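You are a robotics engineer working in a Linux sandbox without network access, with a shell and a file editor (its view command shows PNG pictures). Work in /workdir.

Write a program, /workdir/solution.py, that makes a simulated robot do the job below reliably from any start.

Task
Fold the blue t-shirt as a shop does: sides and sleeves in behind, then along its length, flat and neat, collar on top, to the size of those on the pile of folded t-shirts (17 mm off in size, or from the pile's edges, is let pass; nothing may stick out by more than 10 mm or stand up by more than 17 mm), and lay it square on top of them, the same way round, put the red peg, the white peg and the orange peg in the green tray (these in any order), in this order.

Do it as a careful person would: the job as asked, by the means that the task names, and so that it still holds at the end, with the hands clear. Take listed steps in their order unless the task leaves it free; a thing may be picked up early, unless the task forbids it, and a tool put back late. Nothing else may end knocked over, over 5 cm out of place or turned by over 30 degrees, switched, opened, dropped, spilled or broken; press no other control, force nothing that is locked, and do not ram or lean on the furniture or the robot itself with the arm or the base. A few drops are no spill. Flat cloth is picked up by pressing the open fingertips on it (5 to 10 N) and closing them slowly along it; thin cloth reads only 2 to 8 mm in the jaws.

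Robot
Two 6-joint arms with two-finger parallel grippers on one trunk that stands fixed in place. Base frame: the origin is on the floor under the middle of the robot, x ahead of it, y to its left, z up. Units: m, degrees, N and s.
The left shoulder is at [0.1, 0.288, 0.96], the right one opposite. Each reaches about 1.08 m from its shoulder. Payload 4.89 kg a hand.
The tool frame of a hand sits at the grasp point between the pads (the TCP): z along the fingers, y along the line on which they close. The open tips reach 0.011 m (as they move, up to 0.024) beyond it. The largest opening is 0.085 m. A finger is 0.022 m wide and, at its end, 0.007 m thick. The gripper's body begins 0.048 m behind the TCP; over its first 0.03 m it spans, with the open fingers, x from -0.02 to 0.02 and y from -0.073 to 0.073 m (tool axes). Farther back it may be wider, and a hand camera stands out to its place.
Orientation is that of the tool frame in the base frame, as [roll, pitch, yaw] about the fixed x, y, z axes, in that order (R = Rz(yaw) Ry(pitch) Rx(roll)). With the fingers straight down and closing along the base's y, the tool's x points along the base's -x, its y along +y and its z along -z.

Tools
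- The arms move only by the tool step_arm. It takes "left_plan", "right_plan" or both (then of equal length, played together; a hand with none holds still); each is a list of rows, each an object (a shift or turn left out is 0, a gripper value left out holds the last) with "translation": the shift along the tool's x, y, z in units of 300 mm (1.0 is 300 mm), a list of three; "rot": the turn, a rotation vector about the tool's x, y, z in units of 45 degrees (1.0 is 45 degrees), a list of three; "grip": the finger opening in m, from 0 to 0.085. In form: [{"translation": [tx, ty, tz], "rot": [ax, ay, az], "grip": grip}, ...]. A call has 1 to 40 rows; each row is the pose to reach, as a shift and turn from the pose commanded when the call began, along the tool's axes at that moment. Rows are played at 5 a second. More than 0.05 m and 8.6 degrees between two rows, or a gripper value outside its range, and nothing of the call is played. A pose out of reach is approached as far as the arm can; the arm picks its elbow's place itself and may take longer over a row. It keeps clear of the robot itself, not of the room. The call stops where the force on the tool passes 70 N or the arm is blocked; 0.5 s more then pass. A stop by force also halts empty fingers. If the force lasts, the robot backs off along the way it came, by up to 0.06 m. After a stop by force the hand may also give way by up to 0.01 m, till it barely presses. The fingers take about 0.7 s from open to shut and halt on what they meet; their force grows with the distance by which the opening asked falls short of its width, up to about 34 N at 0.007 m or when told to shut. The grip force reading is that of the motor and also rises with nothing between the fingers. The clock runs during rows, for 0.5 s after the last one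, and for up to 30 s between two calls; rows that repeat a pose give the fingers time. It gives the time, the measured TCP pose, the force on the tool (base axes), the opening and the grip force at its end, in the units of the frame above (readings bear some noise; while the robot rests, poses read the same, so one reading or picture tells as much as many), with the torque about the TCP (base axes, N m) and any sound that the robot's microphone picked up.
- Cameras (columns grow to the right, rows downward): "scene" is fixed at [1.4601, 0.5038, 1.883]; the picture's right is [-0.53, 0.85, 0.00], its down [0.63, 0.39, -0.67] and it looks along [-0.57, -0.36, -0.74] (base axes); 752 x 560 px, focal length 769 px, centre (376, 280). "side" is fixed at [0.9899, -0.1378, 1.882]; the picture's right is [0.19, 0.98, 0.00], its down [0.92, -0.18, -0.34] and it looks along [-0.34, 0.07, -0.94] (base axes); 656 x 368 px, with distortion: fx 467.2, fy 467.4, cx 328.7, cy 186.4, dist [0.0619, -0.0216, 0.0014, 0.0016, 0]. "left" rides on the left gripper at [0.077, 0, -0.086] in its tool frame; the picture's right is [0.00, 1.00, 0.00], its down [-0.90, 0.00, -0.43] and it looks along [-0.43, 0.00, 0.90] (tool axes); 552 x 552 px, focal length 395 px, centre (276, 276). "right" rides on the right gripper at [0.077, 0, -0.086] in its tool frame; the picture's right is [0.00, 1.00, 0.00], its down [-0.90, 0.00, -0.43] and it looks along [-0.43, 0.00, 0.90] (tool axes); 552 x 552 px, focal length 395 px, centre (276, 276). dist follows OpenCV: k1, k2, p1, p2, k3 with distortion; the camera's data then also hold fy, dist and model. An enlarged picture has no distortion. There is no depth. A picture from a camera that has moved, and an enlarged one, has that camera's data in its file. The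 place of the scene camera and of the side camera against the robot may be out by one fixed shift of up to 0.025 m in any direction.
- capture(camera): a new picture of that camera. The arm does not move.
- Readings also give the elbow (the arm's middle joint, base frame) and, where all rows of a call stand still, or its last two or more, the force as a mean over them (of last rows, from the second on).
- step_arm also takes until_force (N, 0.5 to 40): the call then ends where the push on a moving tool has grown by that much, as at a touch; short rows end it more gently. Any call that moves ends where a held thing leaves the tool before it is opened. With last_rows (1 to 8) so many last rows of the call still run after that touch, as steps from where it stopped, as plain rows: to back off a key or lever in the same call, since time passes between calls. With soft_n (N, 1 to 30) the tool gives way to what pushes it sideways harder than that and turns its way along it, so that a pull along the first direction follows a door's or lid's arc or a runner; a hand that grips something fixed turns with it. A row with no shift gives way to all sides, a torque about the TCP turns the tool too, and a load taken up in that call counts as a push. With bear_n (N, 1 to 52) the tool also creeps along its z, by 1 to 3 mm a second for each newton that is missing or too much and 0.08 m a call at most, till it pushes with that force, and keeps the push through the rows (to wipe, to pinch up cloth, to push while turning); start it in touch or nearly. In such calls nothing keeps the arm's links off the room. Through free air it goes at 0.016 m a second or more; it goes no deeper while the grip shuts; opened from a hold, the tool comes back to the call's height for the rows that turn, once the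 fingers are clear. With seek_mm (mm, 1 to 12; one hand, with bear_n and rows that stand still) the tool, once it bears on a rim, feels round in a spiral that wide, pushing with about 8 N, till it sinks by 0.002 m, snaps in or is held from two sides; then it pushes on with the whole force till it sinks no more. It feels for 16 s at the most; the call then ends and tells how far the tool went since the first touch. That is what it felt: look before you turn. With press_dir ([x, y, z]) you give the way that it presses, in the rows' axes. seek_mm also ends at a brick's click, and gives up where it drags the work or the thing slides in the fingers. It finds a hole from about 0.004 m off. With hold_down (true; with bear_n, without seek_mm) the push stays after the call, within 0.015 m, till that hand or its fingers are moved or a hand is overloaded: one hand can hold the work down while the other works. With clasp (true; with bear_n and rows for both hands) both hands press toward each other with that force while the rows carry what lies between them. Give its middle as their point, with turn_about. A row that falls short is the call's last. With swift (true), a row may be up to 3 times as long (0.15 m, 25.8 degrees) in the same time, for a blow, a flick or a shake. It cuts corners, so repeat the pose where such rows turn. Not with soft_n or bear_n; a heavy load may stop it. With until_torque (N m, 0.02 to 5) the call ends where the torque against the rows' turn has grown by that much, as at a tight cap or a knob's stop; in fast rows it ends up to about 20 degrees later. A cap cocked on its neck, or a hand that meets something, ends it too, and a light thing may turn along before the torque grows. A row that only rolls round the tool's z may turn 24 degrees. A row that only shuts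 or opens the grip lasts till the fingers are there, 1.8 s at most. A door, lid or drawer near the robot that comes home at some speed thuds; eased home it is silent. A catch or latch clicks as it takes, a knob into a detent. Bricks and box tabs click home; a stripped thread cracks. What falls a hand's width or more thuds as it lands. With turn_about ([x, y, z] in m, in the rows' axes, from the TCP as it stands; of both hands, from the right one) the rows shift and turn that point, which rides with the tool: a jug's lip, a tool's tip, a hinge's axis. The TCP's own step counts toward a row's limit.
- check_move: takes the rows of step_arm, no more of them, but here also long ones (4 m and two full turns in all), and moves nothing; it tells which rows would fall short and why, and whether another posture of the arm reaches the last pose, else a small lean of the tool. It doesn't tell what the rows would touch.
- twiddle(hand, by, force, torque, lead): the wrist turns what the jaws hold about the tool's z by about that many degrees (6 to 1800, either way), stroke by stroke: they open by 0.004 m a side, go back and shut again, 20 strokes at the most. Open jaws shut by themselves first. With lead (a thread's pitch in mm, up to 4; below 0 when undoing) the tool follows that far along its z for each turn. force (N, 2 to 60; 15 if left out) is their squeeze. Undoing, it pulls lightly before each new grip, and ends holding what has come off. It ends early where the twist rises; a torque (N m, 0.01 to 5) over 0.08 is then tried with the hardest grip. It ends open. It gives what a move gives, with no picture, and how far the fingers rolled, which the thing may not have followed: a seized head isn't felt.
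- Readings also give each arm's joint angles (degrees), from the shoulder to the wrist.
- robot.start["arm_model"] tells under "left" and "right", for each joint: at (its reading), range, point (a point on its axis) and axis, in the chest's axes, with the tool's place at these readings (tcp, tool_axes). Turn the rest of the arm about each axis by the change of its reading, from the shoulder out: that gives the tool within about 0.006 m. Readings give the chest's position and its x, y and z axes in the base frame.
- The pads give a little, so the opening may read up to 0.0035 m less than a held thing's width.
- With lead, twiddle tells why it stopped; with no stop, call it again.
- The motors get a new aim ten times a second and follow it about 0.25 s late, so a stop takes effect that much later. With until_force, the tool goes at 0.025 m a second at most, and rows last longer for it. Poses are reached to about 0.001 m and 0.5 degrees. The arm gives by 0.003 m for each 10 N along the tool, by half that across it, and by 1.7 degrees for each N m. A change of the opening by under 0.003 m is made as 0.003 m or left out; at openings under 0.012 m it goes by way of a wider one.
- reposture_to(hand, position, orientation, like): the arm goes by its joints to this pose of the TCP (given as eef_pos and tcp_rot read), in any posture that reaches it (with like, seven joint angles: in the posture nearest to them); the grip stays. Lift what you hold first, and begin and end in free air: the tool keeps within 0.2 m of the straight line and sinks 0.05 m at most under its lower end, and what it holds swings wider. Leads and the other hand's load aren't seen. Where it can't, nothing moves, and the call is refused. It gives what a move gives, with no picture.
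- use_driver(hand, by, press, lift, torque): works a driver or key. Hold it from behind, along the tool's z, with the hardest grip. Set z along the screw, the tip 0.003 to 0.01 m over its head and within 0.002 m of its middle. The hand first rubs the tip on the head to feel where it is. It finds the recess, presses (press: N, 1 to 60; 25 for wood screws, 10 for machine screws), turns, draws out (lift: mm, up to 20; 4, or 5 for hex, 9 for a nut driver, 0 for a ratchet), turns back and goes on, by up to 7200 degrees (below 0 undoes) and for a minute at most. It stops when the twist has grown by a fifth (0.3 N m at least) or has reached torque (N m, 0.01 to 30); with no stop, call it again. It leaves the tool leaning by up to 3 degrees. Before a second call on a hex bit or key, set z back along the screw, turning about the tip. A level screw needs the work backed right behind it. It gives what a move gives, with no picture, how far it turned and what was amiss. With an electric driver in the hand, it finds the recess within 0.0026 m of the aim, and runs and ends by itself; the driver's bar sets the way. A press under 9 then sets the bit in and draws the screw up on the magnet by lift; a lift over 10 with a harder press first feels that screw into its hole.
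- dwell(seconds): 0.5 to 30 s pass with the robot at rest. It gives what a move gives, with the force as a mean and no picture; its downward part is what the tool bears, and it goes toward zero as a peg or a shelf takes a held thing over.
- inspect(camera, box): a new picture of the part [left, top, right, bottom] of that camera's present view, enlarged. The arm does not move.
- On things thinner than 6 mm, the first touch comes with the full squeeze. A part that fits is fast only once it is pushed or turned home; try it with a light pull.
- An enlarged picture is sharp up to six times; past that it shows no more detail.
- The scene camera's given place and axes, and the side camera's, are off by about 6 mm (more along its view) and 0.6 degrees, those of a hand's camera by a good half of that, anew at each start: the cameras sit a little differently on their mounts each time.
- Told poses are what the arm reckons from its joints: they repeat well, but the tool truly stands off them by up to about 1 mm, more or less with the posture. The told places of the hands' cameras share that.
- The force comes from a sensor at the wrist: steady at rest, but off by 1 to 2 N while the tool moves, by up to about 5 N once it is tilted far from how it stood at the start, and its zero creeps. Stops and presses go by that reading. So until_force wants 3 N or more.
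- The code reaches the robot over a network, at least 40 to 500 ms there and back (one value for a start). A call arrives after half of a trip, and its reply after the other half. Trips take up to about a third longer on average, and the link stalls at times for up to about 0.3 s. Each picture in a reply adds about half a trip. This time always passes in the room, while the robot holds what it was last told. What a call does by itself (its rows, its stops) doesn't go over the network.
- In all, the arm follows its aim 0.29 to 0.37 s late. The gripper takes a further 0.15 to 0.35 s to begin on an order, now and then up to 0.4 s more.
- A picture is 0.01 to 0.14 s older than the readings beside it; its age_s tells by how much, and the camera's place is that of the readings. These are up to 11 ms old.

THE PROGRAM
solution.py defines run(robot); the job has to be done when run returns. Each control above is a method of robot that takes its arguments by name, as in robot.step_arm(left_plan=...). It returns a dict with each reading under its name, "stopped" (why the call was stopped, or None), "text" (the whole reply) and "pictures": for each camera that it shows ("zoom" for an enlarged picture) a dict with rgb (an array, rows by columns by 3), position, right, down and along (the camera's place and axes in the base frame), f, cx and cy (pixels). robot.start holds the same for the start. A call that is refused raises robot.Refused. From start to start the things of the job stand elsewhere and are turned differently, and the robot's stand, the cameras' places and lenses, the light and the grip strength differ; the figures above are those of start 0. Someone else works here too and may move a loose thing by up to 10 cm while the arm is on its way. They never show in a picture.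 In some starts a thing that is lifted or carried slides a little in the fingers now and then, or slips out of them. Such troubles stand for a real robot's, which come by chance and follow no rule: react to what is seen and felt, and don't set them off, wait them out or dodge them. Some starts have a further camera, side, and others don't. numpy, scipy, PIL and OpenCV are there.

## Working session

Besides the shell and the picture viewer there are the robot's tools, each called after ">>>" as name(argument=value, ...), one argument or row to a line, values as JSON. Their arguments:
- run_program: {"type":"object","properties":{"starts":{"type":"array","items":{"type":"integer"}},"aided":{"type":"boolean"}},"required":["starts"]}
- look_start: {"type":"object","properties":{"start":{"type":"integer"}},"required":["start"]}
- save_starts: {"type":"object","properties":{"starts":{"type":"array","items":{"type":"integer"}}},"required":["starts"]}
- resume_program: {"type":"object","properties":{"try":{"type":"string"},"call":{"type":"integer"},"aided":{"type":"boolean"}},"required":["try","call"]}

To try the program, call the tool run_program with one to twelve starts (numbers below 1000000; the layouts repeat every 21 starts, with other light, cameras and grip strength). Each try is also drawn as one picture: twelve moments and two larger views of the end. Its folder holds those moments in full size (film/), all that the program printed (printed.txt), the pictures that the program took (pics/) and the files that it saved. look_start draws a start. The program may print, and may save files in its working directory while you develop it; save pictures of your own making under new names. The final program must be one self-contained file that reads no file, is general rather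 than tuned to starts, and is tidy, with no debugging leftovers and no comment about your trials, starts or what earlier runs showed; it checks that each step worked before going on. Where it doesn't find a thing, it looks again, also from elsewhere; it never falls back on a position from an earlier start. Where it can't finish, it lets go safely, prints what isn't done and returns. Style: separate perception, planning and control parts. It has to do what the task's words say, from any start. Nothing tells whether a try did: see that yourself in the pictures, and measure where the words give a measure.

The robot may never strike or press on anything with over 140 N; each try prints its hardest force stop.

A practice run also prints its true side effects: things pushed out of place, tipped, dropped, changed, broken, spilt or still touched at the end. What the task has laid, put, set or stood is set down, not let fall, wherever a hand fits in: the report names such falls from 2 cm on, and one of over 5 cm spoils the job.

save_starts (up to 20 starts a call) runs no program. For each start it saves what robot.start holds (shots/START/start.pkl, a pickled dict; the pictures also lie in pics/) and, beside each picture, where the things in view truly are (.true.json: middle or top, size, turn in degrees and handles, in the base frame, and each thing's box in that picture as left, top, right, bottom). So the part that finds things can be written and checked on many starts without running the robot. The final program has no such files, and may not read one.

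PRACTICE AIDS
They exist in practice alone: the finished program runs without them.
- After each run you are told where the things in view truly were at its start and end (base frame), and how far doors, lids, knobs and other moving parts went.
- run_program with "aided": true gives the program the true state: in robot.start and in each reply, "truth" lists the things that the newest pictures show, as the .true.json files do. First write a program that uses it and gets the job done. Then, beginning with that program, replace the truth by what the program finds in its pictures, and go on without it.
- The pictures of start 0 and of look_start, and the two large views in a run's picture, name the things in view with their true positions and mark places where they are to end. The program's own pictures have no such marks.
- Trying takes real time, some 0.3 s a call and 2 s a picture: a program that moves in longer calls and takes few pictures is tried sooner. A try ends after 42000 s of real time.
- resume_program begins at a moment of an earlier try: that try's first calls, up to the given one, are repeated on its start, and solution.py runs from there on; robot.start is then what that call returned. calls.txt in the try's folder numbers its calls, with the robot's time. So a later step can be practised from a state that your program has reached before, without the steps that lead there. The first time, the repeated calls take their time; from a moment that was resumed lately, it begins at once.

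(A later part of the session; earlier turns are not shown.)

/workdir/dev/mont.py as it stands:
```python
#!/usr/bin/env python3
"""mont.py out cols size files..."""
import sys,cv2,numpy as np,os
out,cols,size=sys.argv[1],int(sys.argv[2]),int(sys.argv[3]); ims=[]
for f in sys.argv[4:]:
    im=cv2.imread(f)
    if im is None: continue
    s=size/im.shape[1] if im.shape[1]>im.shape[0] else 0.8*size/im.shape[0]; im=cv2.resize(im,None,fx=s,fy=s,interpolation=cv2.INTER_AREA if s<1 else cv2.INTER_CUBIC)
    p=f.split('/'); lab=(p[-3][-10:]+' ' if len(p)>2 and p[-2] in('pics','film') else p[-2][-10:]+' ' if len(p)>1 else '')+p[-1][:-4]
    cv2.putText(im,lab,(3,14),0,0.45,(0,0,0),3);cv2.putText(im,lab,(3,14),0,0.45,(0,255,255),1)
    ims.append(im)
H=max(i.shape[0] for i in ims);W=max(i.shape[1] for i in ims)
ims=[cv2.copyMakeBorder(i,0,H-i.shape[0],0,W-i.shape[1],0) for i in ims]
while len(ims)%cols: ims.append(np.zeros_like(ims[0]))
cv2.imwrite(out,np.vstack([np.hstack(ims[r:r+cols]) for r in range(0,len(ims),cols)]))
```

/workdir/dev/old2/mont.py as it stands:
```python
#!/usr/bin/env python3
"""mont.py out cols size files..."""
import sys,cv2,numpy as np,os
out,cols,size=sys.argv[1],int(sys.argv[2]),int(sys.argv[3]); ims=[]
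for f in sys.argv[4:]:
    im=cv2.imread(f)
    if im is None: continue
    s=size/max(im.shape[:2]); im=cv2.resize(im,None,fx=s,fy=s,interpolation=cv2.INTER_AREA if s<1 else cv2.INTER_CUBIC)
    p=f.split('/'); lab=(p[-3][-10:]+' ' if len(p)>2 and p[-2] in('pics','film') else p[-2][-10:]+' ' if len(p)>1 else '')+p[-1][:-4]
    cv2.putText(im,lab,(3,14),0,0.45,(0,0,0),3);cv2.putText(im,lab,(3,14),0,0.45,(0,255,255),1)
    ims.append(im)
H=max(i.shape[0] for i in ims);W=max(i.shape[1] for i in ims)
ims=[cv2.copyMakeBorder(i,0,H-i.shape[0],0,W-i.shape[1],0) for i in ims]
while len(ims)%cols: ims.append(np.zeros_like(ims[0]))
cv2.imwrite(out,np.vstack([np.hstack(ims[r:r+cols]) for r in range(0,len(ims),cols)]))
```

View /workdir/tmp/a.png

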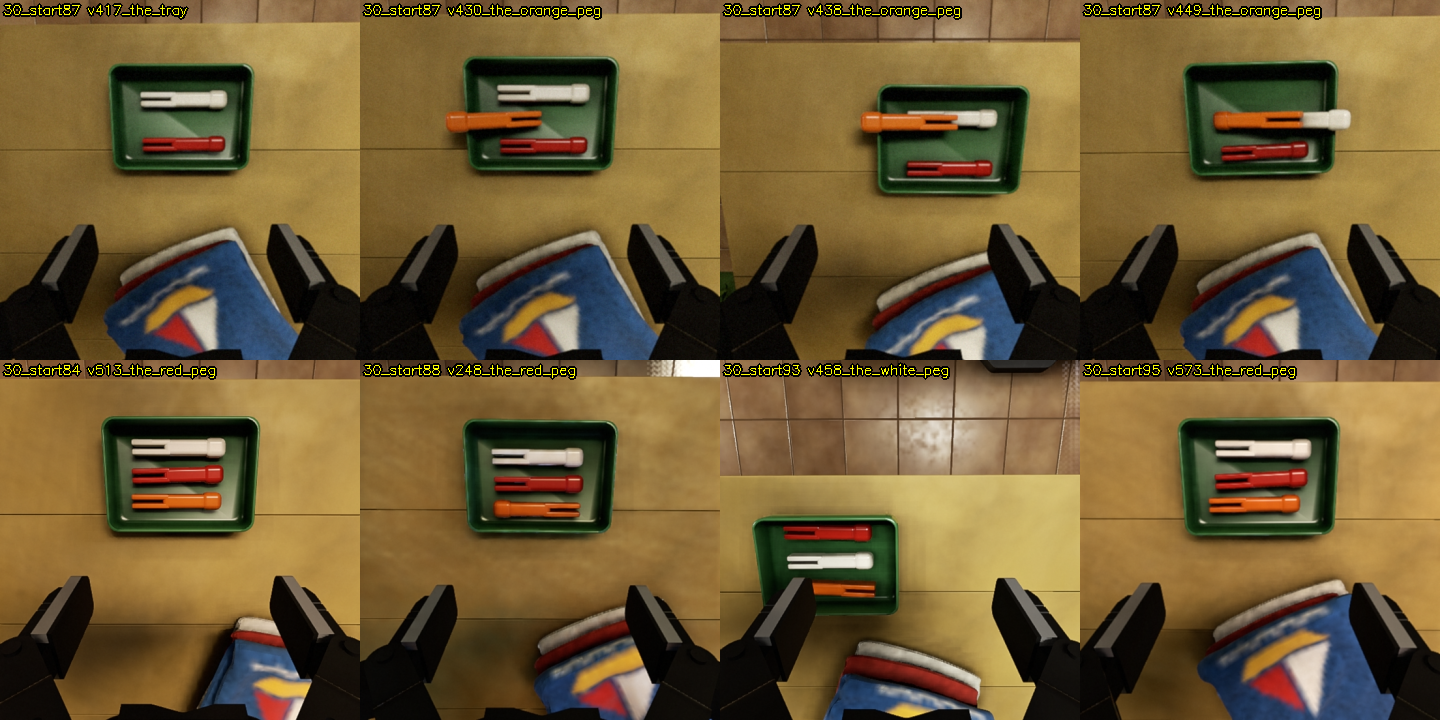

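```bash
cd /workdir; n=$(grep -n "dhang" runs/030_start90/log.txt | sed -n 2p | cut -d: -f1); sed -n "$((n-26)),$((n+32))p" runs/030_start90/log.txt | sed -e 's/stopped in row/STOP/; s/: the force on the tool changed.*//; s/; the commanded.*//' | cut -c1-260; ls runs/030_start90/v*.png | grep -v "the_\|scan" | head -30
```

```text
#95 t175+3.4 13r R1387 | l [0.645 0.279 0.758] [-13  19  -5] F[ 0.1 -0.5 -0.8] w0.0034 | r [ 0.648 -0.162  0.757] [23 19  8] F[ 0.2  1.6 -0.4] w0.0027  
#96 t176+1.4 3r R1410 | l [0.645 0.279 0.762] [-13  19  -5] F[-0.1  0.3 -0.7] w0.0277 | r [ 0.648 -0.162  0.76 ] [23 19  8] F[ 0.1  0.8 -0.7] w0.0281  
#97 t178+1.8 1r R1431 | l [0.629 0.283 0.792] [-13  19  -5] F[-0.6  0.3 -0.6] w0.0277 | r [ 0.632 -0.169  0.79 ] [23 19  8] F[-0.2  1.2 -0.9] w0.0281  
#98 t181+2.8 7r R1449 | l [0.736 0.111 1.205] [ 0  0 -7] F[ 0.1  0.  -1. ] w0.0851  
#99 PIC left state
   fit [0.613 0.262] -101.4 1 0.52
   fit [ 0.402 -0.055] 39.5 -1 0.75
#100 t183+2.7 5r R1452 | l [0.799 0.099 0.805] [4 0 0] F[-0.1  0.  -0.1] w0.0403  
#101 t186+3.0 3r R1462 | l [0.798 0.099 0.749] [4 0 0] F[-0.1  0.4 -0.1] w0.0403  
#102 t187+1.0 1r R1474 | l [0.799 0.099 0.746] [4 0 0] F[-0.8  0.   3. ] w0.0403  
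#103 t188+1.0 1r R1489 | l [0.799 0.098 0.745] [4 0 0] F[-1.5  0.4  6.5] w0.0407  
#104 t191+2.4 1r R1535 | l [0.799 0.098 0.747] [4 0 0] F[-1.7  0.9  8.3] w0.0034  
#105 t193+2.0 6r R1579 | l [0.751 0.083 1.039] [-26  38 -19] F[ 0.3  0.4 -1.3] w0.0034  
#106 t194+1.0 1r R1595  
#107 t197+3.6 10r R1651 | l [ 0.72  -0.     1.368] [-33  59 -38] F[ 1.4  1.1 -1.6] w0.0034  
#108 t200+2.4 8r R1691 | r [ 0.676 -0.163  0.95 ] [74 16 54] F[1.6 1.9 0.1] w0.0851  
#109 PIC right hang
#110 t202+2.1 5r R1724 | r [ 0.572 -0.078  0.949] [27 50 26] F[ 0.9  1.8 -0.8] w0.0851  
#111 PIC right hang
   lowest (array([ 0.667, -0.059,  0.883]), array([0.012, 0.009]))
#112 t204+2.0 1r R1758 | r [ 0.616 -0.101  0.895] [38 55 43] F[ 1.3  3.1 -0.7] w0.0505  
#113 t206+1.8 5r R1787 | r [ 0.688 -0.045  0.895] [38 55 43] F[ 1.1  2.4 -0.4] w0.0505  
#114 t212+5.8 1r R1856 | r [ 0.687 -0.045  0.896] [38 55 43] F[ 1.6  3.1 -0.6] w0.0027  
#115 t214+2.6 9r R1890 | l [0.801 0.278 1.139] [-11  50 -10] F[ 0.1  0.  -0.3] w0.0034 | r [ 0.802 -0.16   1.141] [19 49 17] F[ 0.4  2.5 -1.1] w0.0027  
#116 t217+2.5 17r R1920 | l [0.801 0.309 1.139] [-11  50 -10] F[ 0.4 -1.4 -0.9] w0.0042 | r [ 0.802 -0.191  1.141] [19 49 17] F[ 0.6  4.2 -1.5] w0.0027 STOP 9 (right hand)
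   span 0.49961588738009943
#117 PIC scene dhang
#118 t219+2.3 6r R1948 | l [0.956 0.307 1.06 ] [-7 45 -5] F[ 0.1 -1.  -0.3] w0.0034 | r [ 0.955 -0.186  1.059] [15 43 12] F[ 0.2  3.  -0.8] w0.0027  
#119 t222+3.4 13r R1993 | l [0.647 0.307 0.757] [-10  20  -3] F[ 0.3 -1.4  0.6] w0.0034 | r [ 0.645 -0.184  0.757] [21 19  8] F[0.5 2.6 0. ] w0.0027  
#120 t224+1.4 3r R2010 | l [0.647 0.307 0.759] [-10  20  -3] F[-0.5  0.4 -0.2] w0.0277 | r [ 0.645 -0.184  0.761] [21 18  8] F[-0.4  0.8 -0.9] w0.0277  
#121 t225+1.0 1r R2021 | l [0.631 0.31  0.789] [-10  20  -3] F[ 0.   0.1 -0.7] w0.0277 | r [ 0.629 -0.191  0.791] [21 19  8] F[ 0.2  0.7 -0.8] w0.0277  
#122 t228+3.0 6r R2042 | l [0.735 0.11  1.201] [ 0  1 -6] F[ 0.1  0.  -0.7] w0.0851  
#123 PIC left state
   fit [0.794 0.107] -139.7 1 0.66
   side 0.001 83 0.309
#124 t232+4.0 8r R2046 | l [ 0.833 -0.027  0.802] [41  0  0] F[-0.2 -0.3 -0.4] w0.0403 | r [ 0.635 -0.25   0.803] [-140    0    0] F[-0.2  0.4  0.1] w0.0395  
#125 t236+3.8 3r R2069 | l [ 0.833 -0.027  0.746] [41  0  0] F[-0.4  0.6  2.6] w0.0403 | r [ 0.635 -0.249  0.747] [-140    0    0] F[0.2 0.1 0.3] w0.0395  
#126 t237+1.9 1r R2092 | l [ 0.833 -0.027  0.745] [41  0  0] F[-1.7  1.1  9.3] w0.0407 | r [ 0.635 -0.249  0.743] [-140    0    0] F[0.  0.7 2.1] w0.0395  
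#127 t238+0.9 1r R2104 | r [ 0.635 -0.249  0.743] [-140    0    0] F[-0.4  0.4  4.4] w0.0399  
#128 t239+1.0 1r R2114 | r [ 0.635 -0.249  0.742] [-140    0    0] F[-1.   0.3  6.9] w0.0399  
#129 t245+5.8 1r R2201 | l [ 0.834 -0.027  0.747] [41  0  0] F[ 0.8 -0.4 11. ] w0.0046 | r [ 0.635 -0.25   0.744] [-140    0    0] F[-2.1 -0.8 11.6] w0.0011  
   thin pinch {'right': 0.0011}
#130 t247+1.8 2r R2231 | r [ 0.635 -0.249  0.747] [-140    0    0] F[-0.4  0.4 -0.3] w0.0509  
#131 t248+1.2 2r R2250 | r [ 0.635 -0.25   0.76 ] [-140    0    0] F[-0.2  0.5 -0.9] w0.0505  
#132 t249+1.3 1r R2270 | r [ 0.637 -0.25   0.746] [-140    0    0] F[-0.2  0.   0.3] w0.0509  
#133 t250+1.0 1r R2286 | r [ 0.637 -0.25   0.741] [-140    0    0] F[-0.3  0.2  0.1] w0.0509  
#134 t251+1.0 1r R2300 | r [ 0.637 -0.25   0.741] [-140    0    0] F[-2.7 -0.6  6.6] w0.0509  
#135 t253+1.8 1r R2328 | r [ 0.637 -0.25   0.744] [-140    0    0] F[-1.4  0.2  4.9] w0.0015 STOP 1 (right hand): the held thing left the tool
#136 t254+1.0 1r R2345 | r [ 0.637 -0.25   0.744] [-140    0    0] F[-2.6 -0.3  4.3] w0.0015  
#137 t257+2.7 10r R2383 | l [0.782 0.054 1.196] [90 30  0] F[0.3 0.6 0. ] w0.0034 | r [ 0.782 -0.275  1.189] [-90  30   0] F[ 0.   1.  -0.6] w0.0011  
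TROUBLE Trouble('the t-shirt slipped out of the fingers') ['spread', 'lay_by_side', 'carry']
#138 PIC scene trouble
#139 t259+2.0 5r R2409 | r [ 0.508 -0.525  1.062] [-27   4   0] F[-0.4  0.6 -0.4] w0.0011 STOP 5 (left hand): the held thing left the tool
TROUBLE Trouble('an arm was stopped on its way: STOP 5 (left hand): the held thing left the tool
#140 PIC scene trouble
#141 t261+2.2 5r R2427 | l [0.734 0.111 1.203] [-1  1 -6] F[-0.2 -0.4 -0.4] w0.0851  
#142 PIC left state
#143 t264+2.9 8r R2456 | l [0.66  0.802 1.199] [ 0 -9  0] F[-0.4  0.6 -0.6] w0.0851 | r [0.66  0.002 1.199] [ 0 -5  2] F[0.  1.1 0. ] w0.0851  
#144 PIC left scan
runs/030_start90/v051_state.png
runs/030_start90/v053_basket.png
runs/030_start90/v061_hang.png
runs/030_start90/v063_hang.png
runs/030_start90/v085_hang.png
runs/030_start90/v087_hang.png
runs/030_start90/v093_dhang.png
runs/030_start90/v099_state.png
runs/030_start90/v1040_trouble.png
runs/030_start90/v1042_state.png
runs/030_start90/v1085_trouble.png
runs/030_start90/v1087_state.png
runs/030_start90/v109_hang.png
runs/030_start90/v111_hang.png
runs/030_start90/v1130_trouble.png
runs/030_start90/v1132_state.png
runs/030_start90/v1175_trouble.png
runs/030_start90/v1177_state.png
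runs/030_start90/v117_dhang.png
runs/030_start90/v1220_trouble.png
runs/030_start90/v1222_state.png
runs/030_start90/v123_state.png
runs/030_start90/v1265_trouble.png
runs/030_start90/v1267_state.png
runs/030_start90/v1310_trouble.png
runs/030_start90/v1312_state.png
runs/030_start90/v1355_trouble.png
runs/030_start90/v1357_state.png
runs/030_start90/v138_trouble.png
runs/030_start90/v1400_trouble.png
```

```bash
cd /workdir; python dev/mont.py tmp/a.png 4 480 runs/030_start90/v{099_state,117_dhang,123_state,138_trouble,140_trouble,142_state}.png
```

```text
(no output)
```

View /workdir/tmp/a.png

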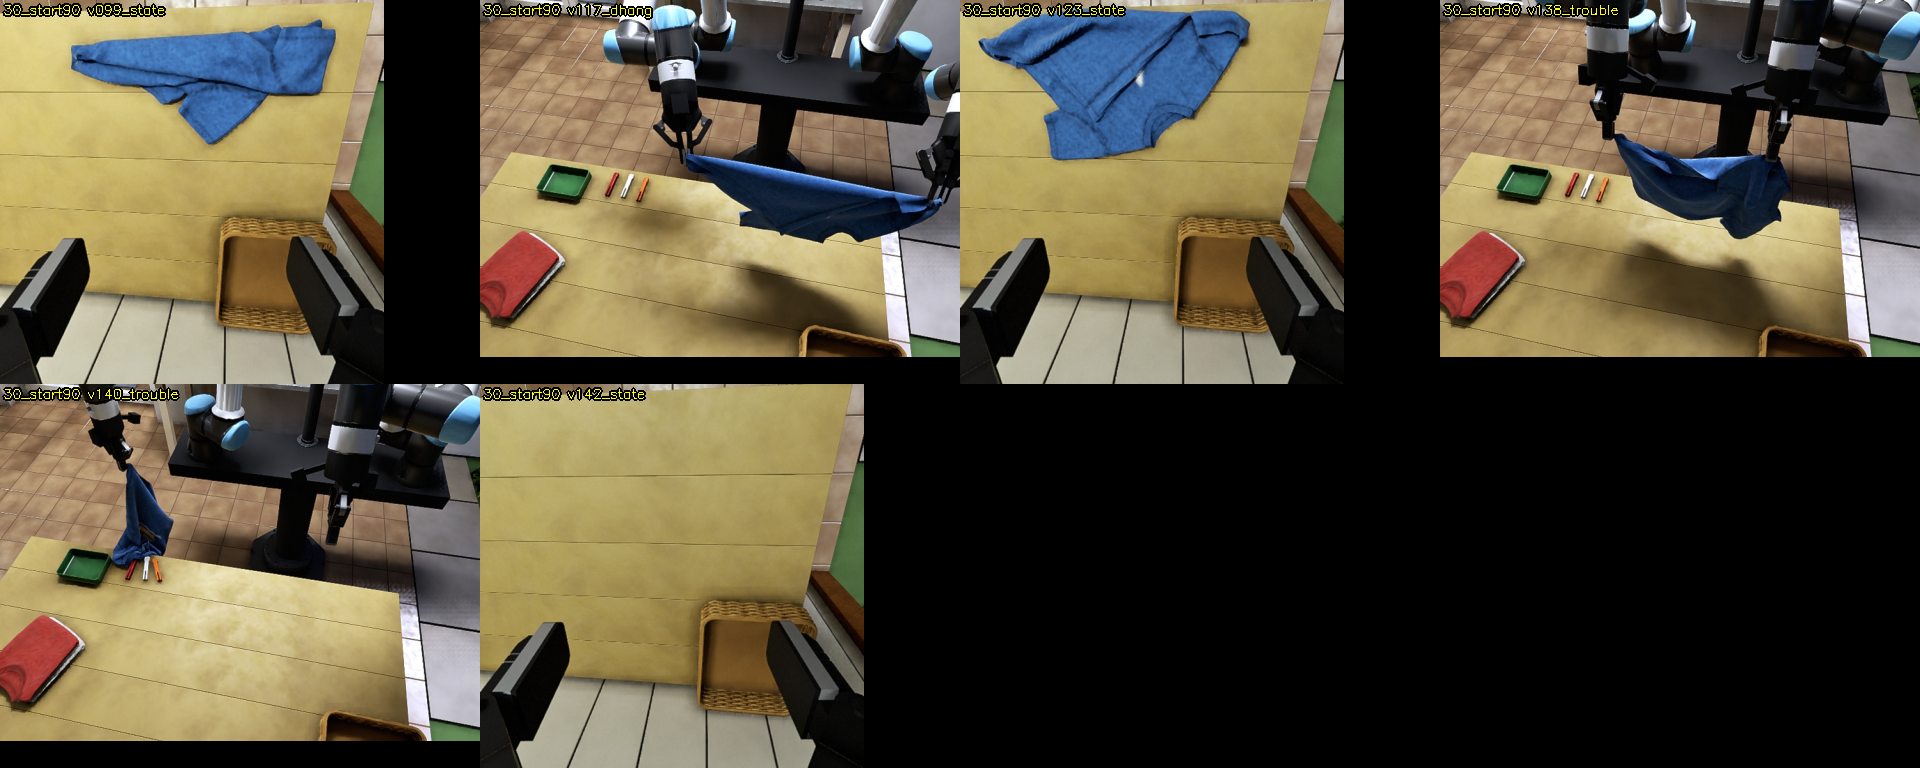

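```bash
cd /workdir; cat runs/0[23]*/log.txt | grep -oE "w-?0\.00[0-2][0-9]*|w0\.0 " | sort | uniq -c; grep -h "thin pinch" runs/0{29,30}*/log.txt | sort | uniq -c; grep -nE " w(0\.0 |0\.000[0-9]|0\.001[0-9])" runs/0{28,29,30}*/log.txt | sed -e 's/stopped in row/STOP/; s/: the force on the tool changed.*//; s/; the commanded.*//; s/F\[[^]]*\]//g' | cut -c1-200 | head -70
```

```text
     13 w0.0 
      1 w0.0007
      3 w0.0011
      1 w0.0012
      7 w0.0015
     29 w0.0016
      1 w0.0017
      1 w0.0018
      8 w0.0019
     97 w0.002
     25 w0.0021
      6 w0.0022
    131 w0.0023
    255 w0.0024
     13 w0.0025
     85 w0.0027
     85 w0.0028
    228 w0.0029
      1    thin pinch {'left': 0.0}
      1    thin pinch {'right': 0.0011}
      1    thin pinch {'right': 0.0031}
runs/028_start45/log.txt:77:#67 t127+2.3 1r R1014 | l [0.8   0.028 0.927] [-27  62 -32]  w0.0  
runs/028_start51/log.txt:109:#94 t163+3.0 1r R1124 | l [ 0.676 -0.04   0.885] [-37  56 -41]  w0.0019  
runs/028_start51/log.txt:120:#104 t177+2.0 1r R1297 | l [ 0.681 -0.04   0.89 ] [-69  25 -65]  w0.0017  
runs/028_start54/log.txt:105:#91 t192+6.0 1r R1114 | l [ 0.76  -0.029  0.944] [-33  59 -38]  w0.0016  
runs/028_start54/log.txt:179:#148 t312+2.8 1r R2380 | l [ 0.76  -0.024  0.887] [-32  59 -37]  w0.0016  
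runs/028_start54/log.txt:190:#158 t328+2.2 1r R2549 | l [ 0.748 -0.011  0.899] [-34  58 -39]  w0.0007  
runs/028_start55/log.txt:383:#301 t580+5.8 21r R5155 | l [ 0.643 -0.284  0.77 ] [ 1 27 21]  w0.004 | r [ 0.776 -0.281  0.769] [ 0  0 35]  w0.0019  
runs/028_start55/log.txt:421:#329 t623+1.9 1r R5494 | l [ 0.693 -0.027  0.886] [-35  57 -40]  w0.0019  
runs/028_start55/log.txt:463:#362 t681+5.7 1r R5976 | l [ 0.779 -0.063  0.894] [-34  58 -39]  w0.0  
runs/028_start55/log.txt:474:#372 t697+3.9 1r R6067 | l [ 0.762 -0.064  0.9  ] [-67  28 -64]  w0.0019  
runs/028_start56/log.txt:102:#88 t173+1.8 1r R1144 | l [0.769 0.03  0.946] [-77  15 -68]  w0.0  
runs/028_start56/log.txt:274:#216 t446+2.4 1r R4010 | r [ 0.737 -0.016  0.933] [79 13 69]  w0.0012  
runs/029_start67/log.txt:105:#88 t161+5.8 1r R2487 | l [0.761 0.369 0.747] [111   0   0]  w0.004 | r [0.892 0.055 0.75 ] [-79  -6  36]  w0.0016  
runs/029_start67/log.txt:106:#89 t164+2.7 9r R2551 | l [0.789 0.336 1.187] [90 30  0]  w0.0032 | r [0.791 0.007 1.186] [-90  30   0]  w0.0016  
runs/029_start67/log.txt:107:#90 t167+2.8 11r R2604 | l [0.789 0.373 1.186] [90 30  0]  w0.0032 | r [ 0.79  -0.029  1.186] [-90  30   0]  w0.0016 STOP 11 (right hand)
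runs/029_start67/log.txt:110:#92 t169+2.8 8r R2645 | l [1.055 0.37  1.16 ] [90 40 -1]  w0.0032 | r [ 1.05  -0.028  1.162] [-90  58  20]  w0.0016  
runs/029_start67/log.txt:111:#93 t174+4.2 17r R2716 | l [0.645 0.368 0.757] [90 38  0]  w0.0032 | r [ 0.648 -0.03   0.756] [-90  38   0]  w0.0016  
runs/029_start67/log.txt:124:#104 t198+2.6 9r R3011 | l [0.79  0.337 1.19 ] [90 30  0]  w0.0024 | r [0.79  0.009 1.186] [-90  30   0]  w0.0016  
runs/029_start67/log.txt:128:#107 t204+2.9 8r R3086 | l [1.056 0.371 1.16 ] [90 40 -1]  w0.0024 | r [ 1.05  -0.03   1.161] [-90  58  20]  w0.0016  
runs/029_start67/log.txt:129:#108 t208+4.2 17r R3151 | l [0.646 0.369 0.757] [90 38  0]  w0.0024 | r [ 0.647 -0.029  0.756] [-90  38   0]  w0.0016  
runs/029_start67/log.txt:292:#229 t446+1.8 1r R5614 | l [0.868 0.321 0.747] [96  0  0]  w0.0036 | r [ 0.919 -0.024  0.749] [-84  -2  26]  w0.0016  
runs/029_start67/log.txt:293:#230 t449+2.6 9r R5642 | l [0.79  0.338 1.19 ] [90 30  0]  w0.0032 | r [0.79  0.006 1.19 ] [-90  30   0]  w0.0016  
runs/029_start67/log.txt:294:#231 t452+2.4 11r R5664 | l [0.79  0.365 1.19 ] [90 30  0]  w0.0032 | r [ 0.79  -0.023  1.189] [-90  30   0]  w0.0016 STOP 9 (left hand)
runs/029_start67/log.txt:297:#233 t454+2.7 8r R5695 | l [1.055 0.363 1.16 ] [90 41 -1]  w0.0032 | r [ 1.047 -0.02   1.161] [-90  58  21]  w0.0016  
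runs/029_start67/log.txt:298:#234 t459+4.4 17r R5743 | l [0.645 0.364 0.757] [90 38  0]  w0.0032 | r [ 0.647 -0.021  0.756] [-90  38   0]  w0.0016  
runs/029_start67/log.txt:600:#465 t946+1.7 1r R8945 | l [0.881 0.374 0.745] [97  0  0]  w0.0027 | r [0.925 0.013 0.75 ] [-88  -1  34]  w0.0016  
runs/029_start67/log.txt:601:#466 t950+3.3 8r R8982 | l [0.79  0.344 1.126] [90 30  0]  w0.0027 | r [ 0.79  -0.     1.127] [-90  30   0]  w0.0016  
runs/029_start67/log.txt:602:#467 t953+2.8 11r R9012 | l [0.789 0.384 1.126] [90 30  0]  w0.0027 | r [ 0.79  -0.039  1.127] [-90  30   0]  w0.0016 STOP 11 (left hand)
runs/029_start67/log.txt:605:#469 t955+2.4 6r R9038 | l [0.995 0.379 1.101] [90 30  0]  w0.0027 | r [ 0.995 -0.038  1.101] [-90  39   7]  w0.0016  
runs/029_start67/log.txt:606:#470 t959+3.9 15r R9082 | l [0.647 0.381 0.756] [90 38  0]  w0.0027 | r [ 0.646 -0.039  0.756] [-90  38   0]  w0.0016  
runs/029_start69/log.txt:182:#158 t279+5.7 1r R3172 | r [0.754 0.038 0.881] [33 59 38]  w0.0  
runs/029_start78/log.txt:285:#240 t455+1.8 1r R6047 | r [ 0.755 -0.037  0.909] [28 62 33]  w0.0  
runs/029_start79/log.txt:110:#96 t166+1.9 1r R1984 | l [ 0.757 -0.01   0.955] [-80  12 -69]  w0.0  
runs/029_start79/log.txt:298:#249 t445+1.6 1r R5900 | l [ 0.884 -0.22   0.921] [-38  55 -44]  w0.0  
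runs/029_start83/log.txt:335:#268 t535+5.8 1r R6682 | l [0.825 0.1   0.747] [98  0  0]  w0.0 | r [ 0.874 -0.258  0.746] [-82   0   0]  w0.0048  
runs/029_start83/log.txt:519:#410 t809+3.7 10r R8605 | l [0.779 0.055 1.19 ] [90 30  0]  w0.0019 | r [ 0.78  -0.275  1.19 ] [-90  30   0]  w0.0036  
runs/029_start83/log.txt:520:#411 t811+1.9 11r R8618 | l [0.779 0.073 1.19 ] [90 30  0]  w0.0019 | r [ 0.779 -0.293  1.19 ] [-90  30   0]  w0.0036 STOP 6 (left hand)
runs/029_start83/log.txt:523:#413 t813+2.7 8r R8639 | l [1.043 0.07  1.159] [ 90  51 -14]  w0.0019 | r [ 1.043 -0.29   1.159] [-90  39   2]  w0.0036  
runs/029_start83/log.txt:524:#414 t818+4.2 17r R8671 | l [0.632 0.072 0.756] [90 38  0]  w0.0019 | r [ 0.633 -0.289  0.756] [-90  38   0]  w0.0036  
runs/029_start83/log.txt:594:#470 t928+1.8 1r R9366 | l [0.737 0.01  0.934] [-30  60 -35]  w0.0016  
runs/029_start83/log.txt:605:#480 t942+1.9 1r R9456 | l [0.725 0.009 0.944] [-64  31 -62]  w0.0016  
runs/029_start83/log.txt:616:#490 t956+2.0 1r R9549 | l [0.698 0.029 0.953] [-17  67 -21]  w0.0  
runs/029_start83/log.txt:649:#518 t1009+2.7 8r R9943 | l [1.043 0.086 1.16 ] [ 90  50 -13]  w0.0 | r [ 1.043 -0.305  1.16 ] [-90  39   2]  w0.0032  
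runs/030_start86/log.txt:102:#89 t157+1.8 1r R1007 | l [0.767 0.035 0.93 ] [-49  46 -53]  w0.0  
runs/030_start87/log.txt:131:#111 t224+1.9 1r R1920 | l [0.964 0.251 0.747] [89  0 -6]  w0.0032 | r [ 0.969 -0.112  0.752] [-91   1  34]  w0.0016  
runs/030_start87/log.txt:132:#112 t227+2.8 9r R1954 | l [0.835 0.236 1.187] [90 30  0]  w0.0032 | r [ 0.833 -0.095  1.187] [-90  30   0]  w0.0016  
runs/030_start87/log.txt:133:#113 t230+3.1 11r R1985 | l [0.836 0.276 1.187] [90 30  0]  w0.0032 | r [ 0.832 -0.134  1.188] [-90  30   0]  w0.0016 STOP 11 (left hand)
runs/030_start87/log.txt:136:#115 t233+3.2 8r R2015 | l [1.097 0.271 1.161] [90 55 -6]  w0.0032 | r [ 1.085 -0.133  1.159] [-90  60  15]  w0.0016  
runs/030_start87/log.txt:137:#116 t238+4.4 17r R2066 | l [0.688 0.271 0.756] [90 38 -1]  w0.0032 | r [ 0.688 -0.133  0.755] [-90  38   0]  w0.0016  
runs/030_start87/log.txt:266:#217 t472+3.2 8r R3961 | l [1.098 0.266 1.16 ] [90 55 -6]  w0.0037 | r [ 1.083 -0.126  1.16 ] [-90  60  15]  w0.0016  
runs/030_start87/log.txt:267:#218 t476+4.5 17r R3987 | l [0.687 0.266 0.756] [90 38  0]  w0.0037 | r [ 0.689 -0.127  0.756] [-90  38   0]  w0.0016  
runs/030_start88/log.txt:80:#69 t117+2.3 1r R756 | l [0.755 0.007 0.95 ] [-31  60 -36]  w0.0  
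runs/030_start90/log.txt:149:#129 t245+5.8 1r R2201 | l [ 0.834 -0.027  0.747] [41  0  0]  w0.0046 | r [ 0.635 -0.25   0.744] [-140    0    0]  w0.0011  
runs/030_start90/log.txt:156:#135 t253+1.8 1r R2328 | r [ 0.637 -0.25   0.744] [-140    0    0]  w0.0015 STOP 1 (right hand): the held thing left the tool
runs/030_start90/log.txt:157:#136 t254+1.0 1r R2345 | r [ 0.637 -0.25   0.744] [-140    0    0]  w0.0015  
runs/030_start90/log.txt:158:#137 t257+2.7 10r R2383 | l [0.782 0.054 1.196] [90 30  0]  w0.0034 | r [ 0.782 -0.275  1.189] [-90  30   0]  w0.0011  
runs/030_start90/log.txt:161:#139 t259+2.0 5r R2409 | r [ 0.508 -0.525  1.062] [-27   4   0]  w0.0011 STOP 5 (left hand): the held thing left the tool
runs/030_start92/log.txt:102:#89 t174+2.1 1r R1061 | l [ 0.769 -0.005  0.959] [-31  60 -36]  w0.0018  
runs/030_start93/log.txt:225:#190 t423+3.7 1r R3572 | r [ 0.786 -0.011  0.866] [29 61 34]  w0.0  
runs/030_start95/log.txt:131:#111 t215+5.8 1r R2184 | l [0.947 0.316 0.747] [92  0  0]  w0.0041 | r [ 0.968 -0.053  0.752] [-98   5  34]  w0.0015  
runs/030_start95/log.txt:132:#112 t218+2.7 9r R2218 | l [0.834 0.288 1.189] [90 30  0]  w0.0036 | r [ 0.833 -0.043  1.187] [-90  30   0]  w0.0015  
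runs/030_start95/log.txt:133:#113 t220+2.7 11r R2246 | l [0.834 0.323 1.189] [90 30  0]  w0.0036 | r [ 0.834 -0.079  1.187] [-90  30   0]  w0.0015 STOP 10 (right hand)
runs/030_start95/log.txt:136:#115 t223+2.8 8r R2275 | l [1.097 0.319 1.161] [90 53 -4]  w0.0036 | r [ 1.068 -0.077  1.161] [-90  59  18]  w0.0015  
runs/030_start95/log.txt:137:#116 t227+4.3 17r R2320 | l [0.688 0.319 0.756] [90 38  0]  w0.0036 | r [ 0.688 -0.077  0.756] [-90  38   0]  w0.0015  
```

```bash
cd /workdir; for s in 84 85 86 87 88 89 91 92 93 94 95; do echo -n "$s "; sed -n '/ZOOM/,$p' runs/030_start$s/log.txt | grep -E "relief|pat " | tr -d '\n' | sed 's/  */ /g'; echo; done; tail -4 runs/030_start90/log.txt | cut -c1-200; python dev/mont.py tmp/a.png 4 480 $(ls runs/030_start*/v*_obl.png); python dev/mont.py tmp/b.png 4 480 $(ls runs/030_start*/z*_on.png)
```

```text
84  relief [0.014 0.019 0.022 0.024 0.024]
85  relief [0.01 0.016 0.023 0.027 0.027]
86  relief [0.012 0.017 0.022 0.025 0.026]
87  relief [0.009 0.015 0.02 0.023 0.055]
88  relief [0.021 0.027 0.033 0.037 0.038]
89  relief [0.015 0.024 0.033 0.039 0.039] pat [ 0.075 -0.005] relief [0.014 0.023 0.032 0.038 0.059] pat [-0.065 -0.031] relief [0.013 0.022 0.03 0.039 0.039] pat [0.006 0.012] relief [0.016 0.023 0.033 0.041 0.058] pat [0.003 0.033] relief [0.015 0.022 0.03 0.038 0.038]
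91  relief [0.018 0.024 0.031 0.055 0.059] pat [ 0.074 -0.07 ] relief [0.015 0.021 0.029 0.032 0.057]
92  relief [0.02 0.025 0.029 0.031 0.032]
93  relief [0.019 0.023 0.028 0.033 0.042]
94  relief [0.021 0.028 0.032 0.034 0.036]
95  relief [0.019 0.027 0.034 0.057 0.058] pat [0.073 0.077] relief [0.019 0.026 0.032 0.034 0.05 ]
#1998 t2384+2.5 4r R4372 | l [0.835 0.155 1.15 ] [-1  8 -7] F[-0.9  0.   0.3] w0.0851  
#1999 PIC left the_basket
   found basket [0.912 0.103] 14
#2000 t2387+3.3 6r R4375  
```

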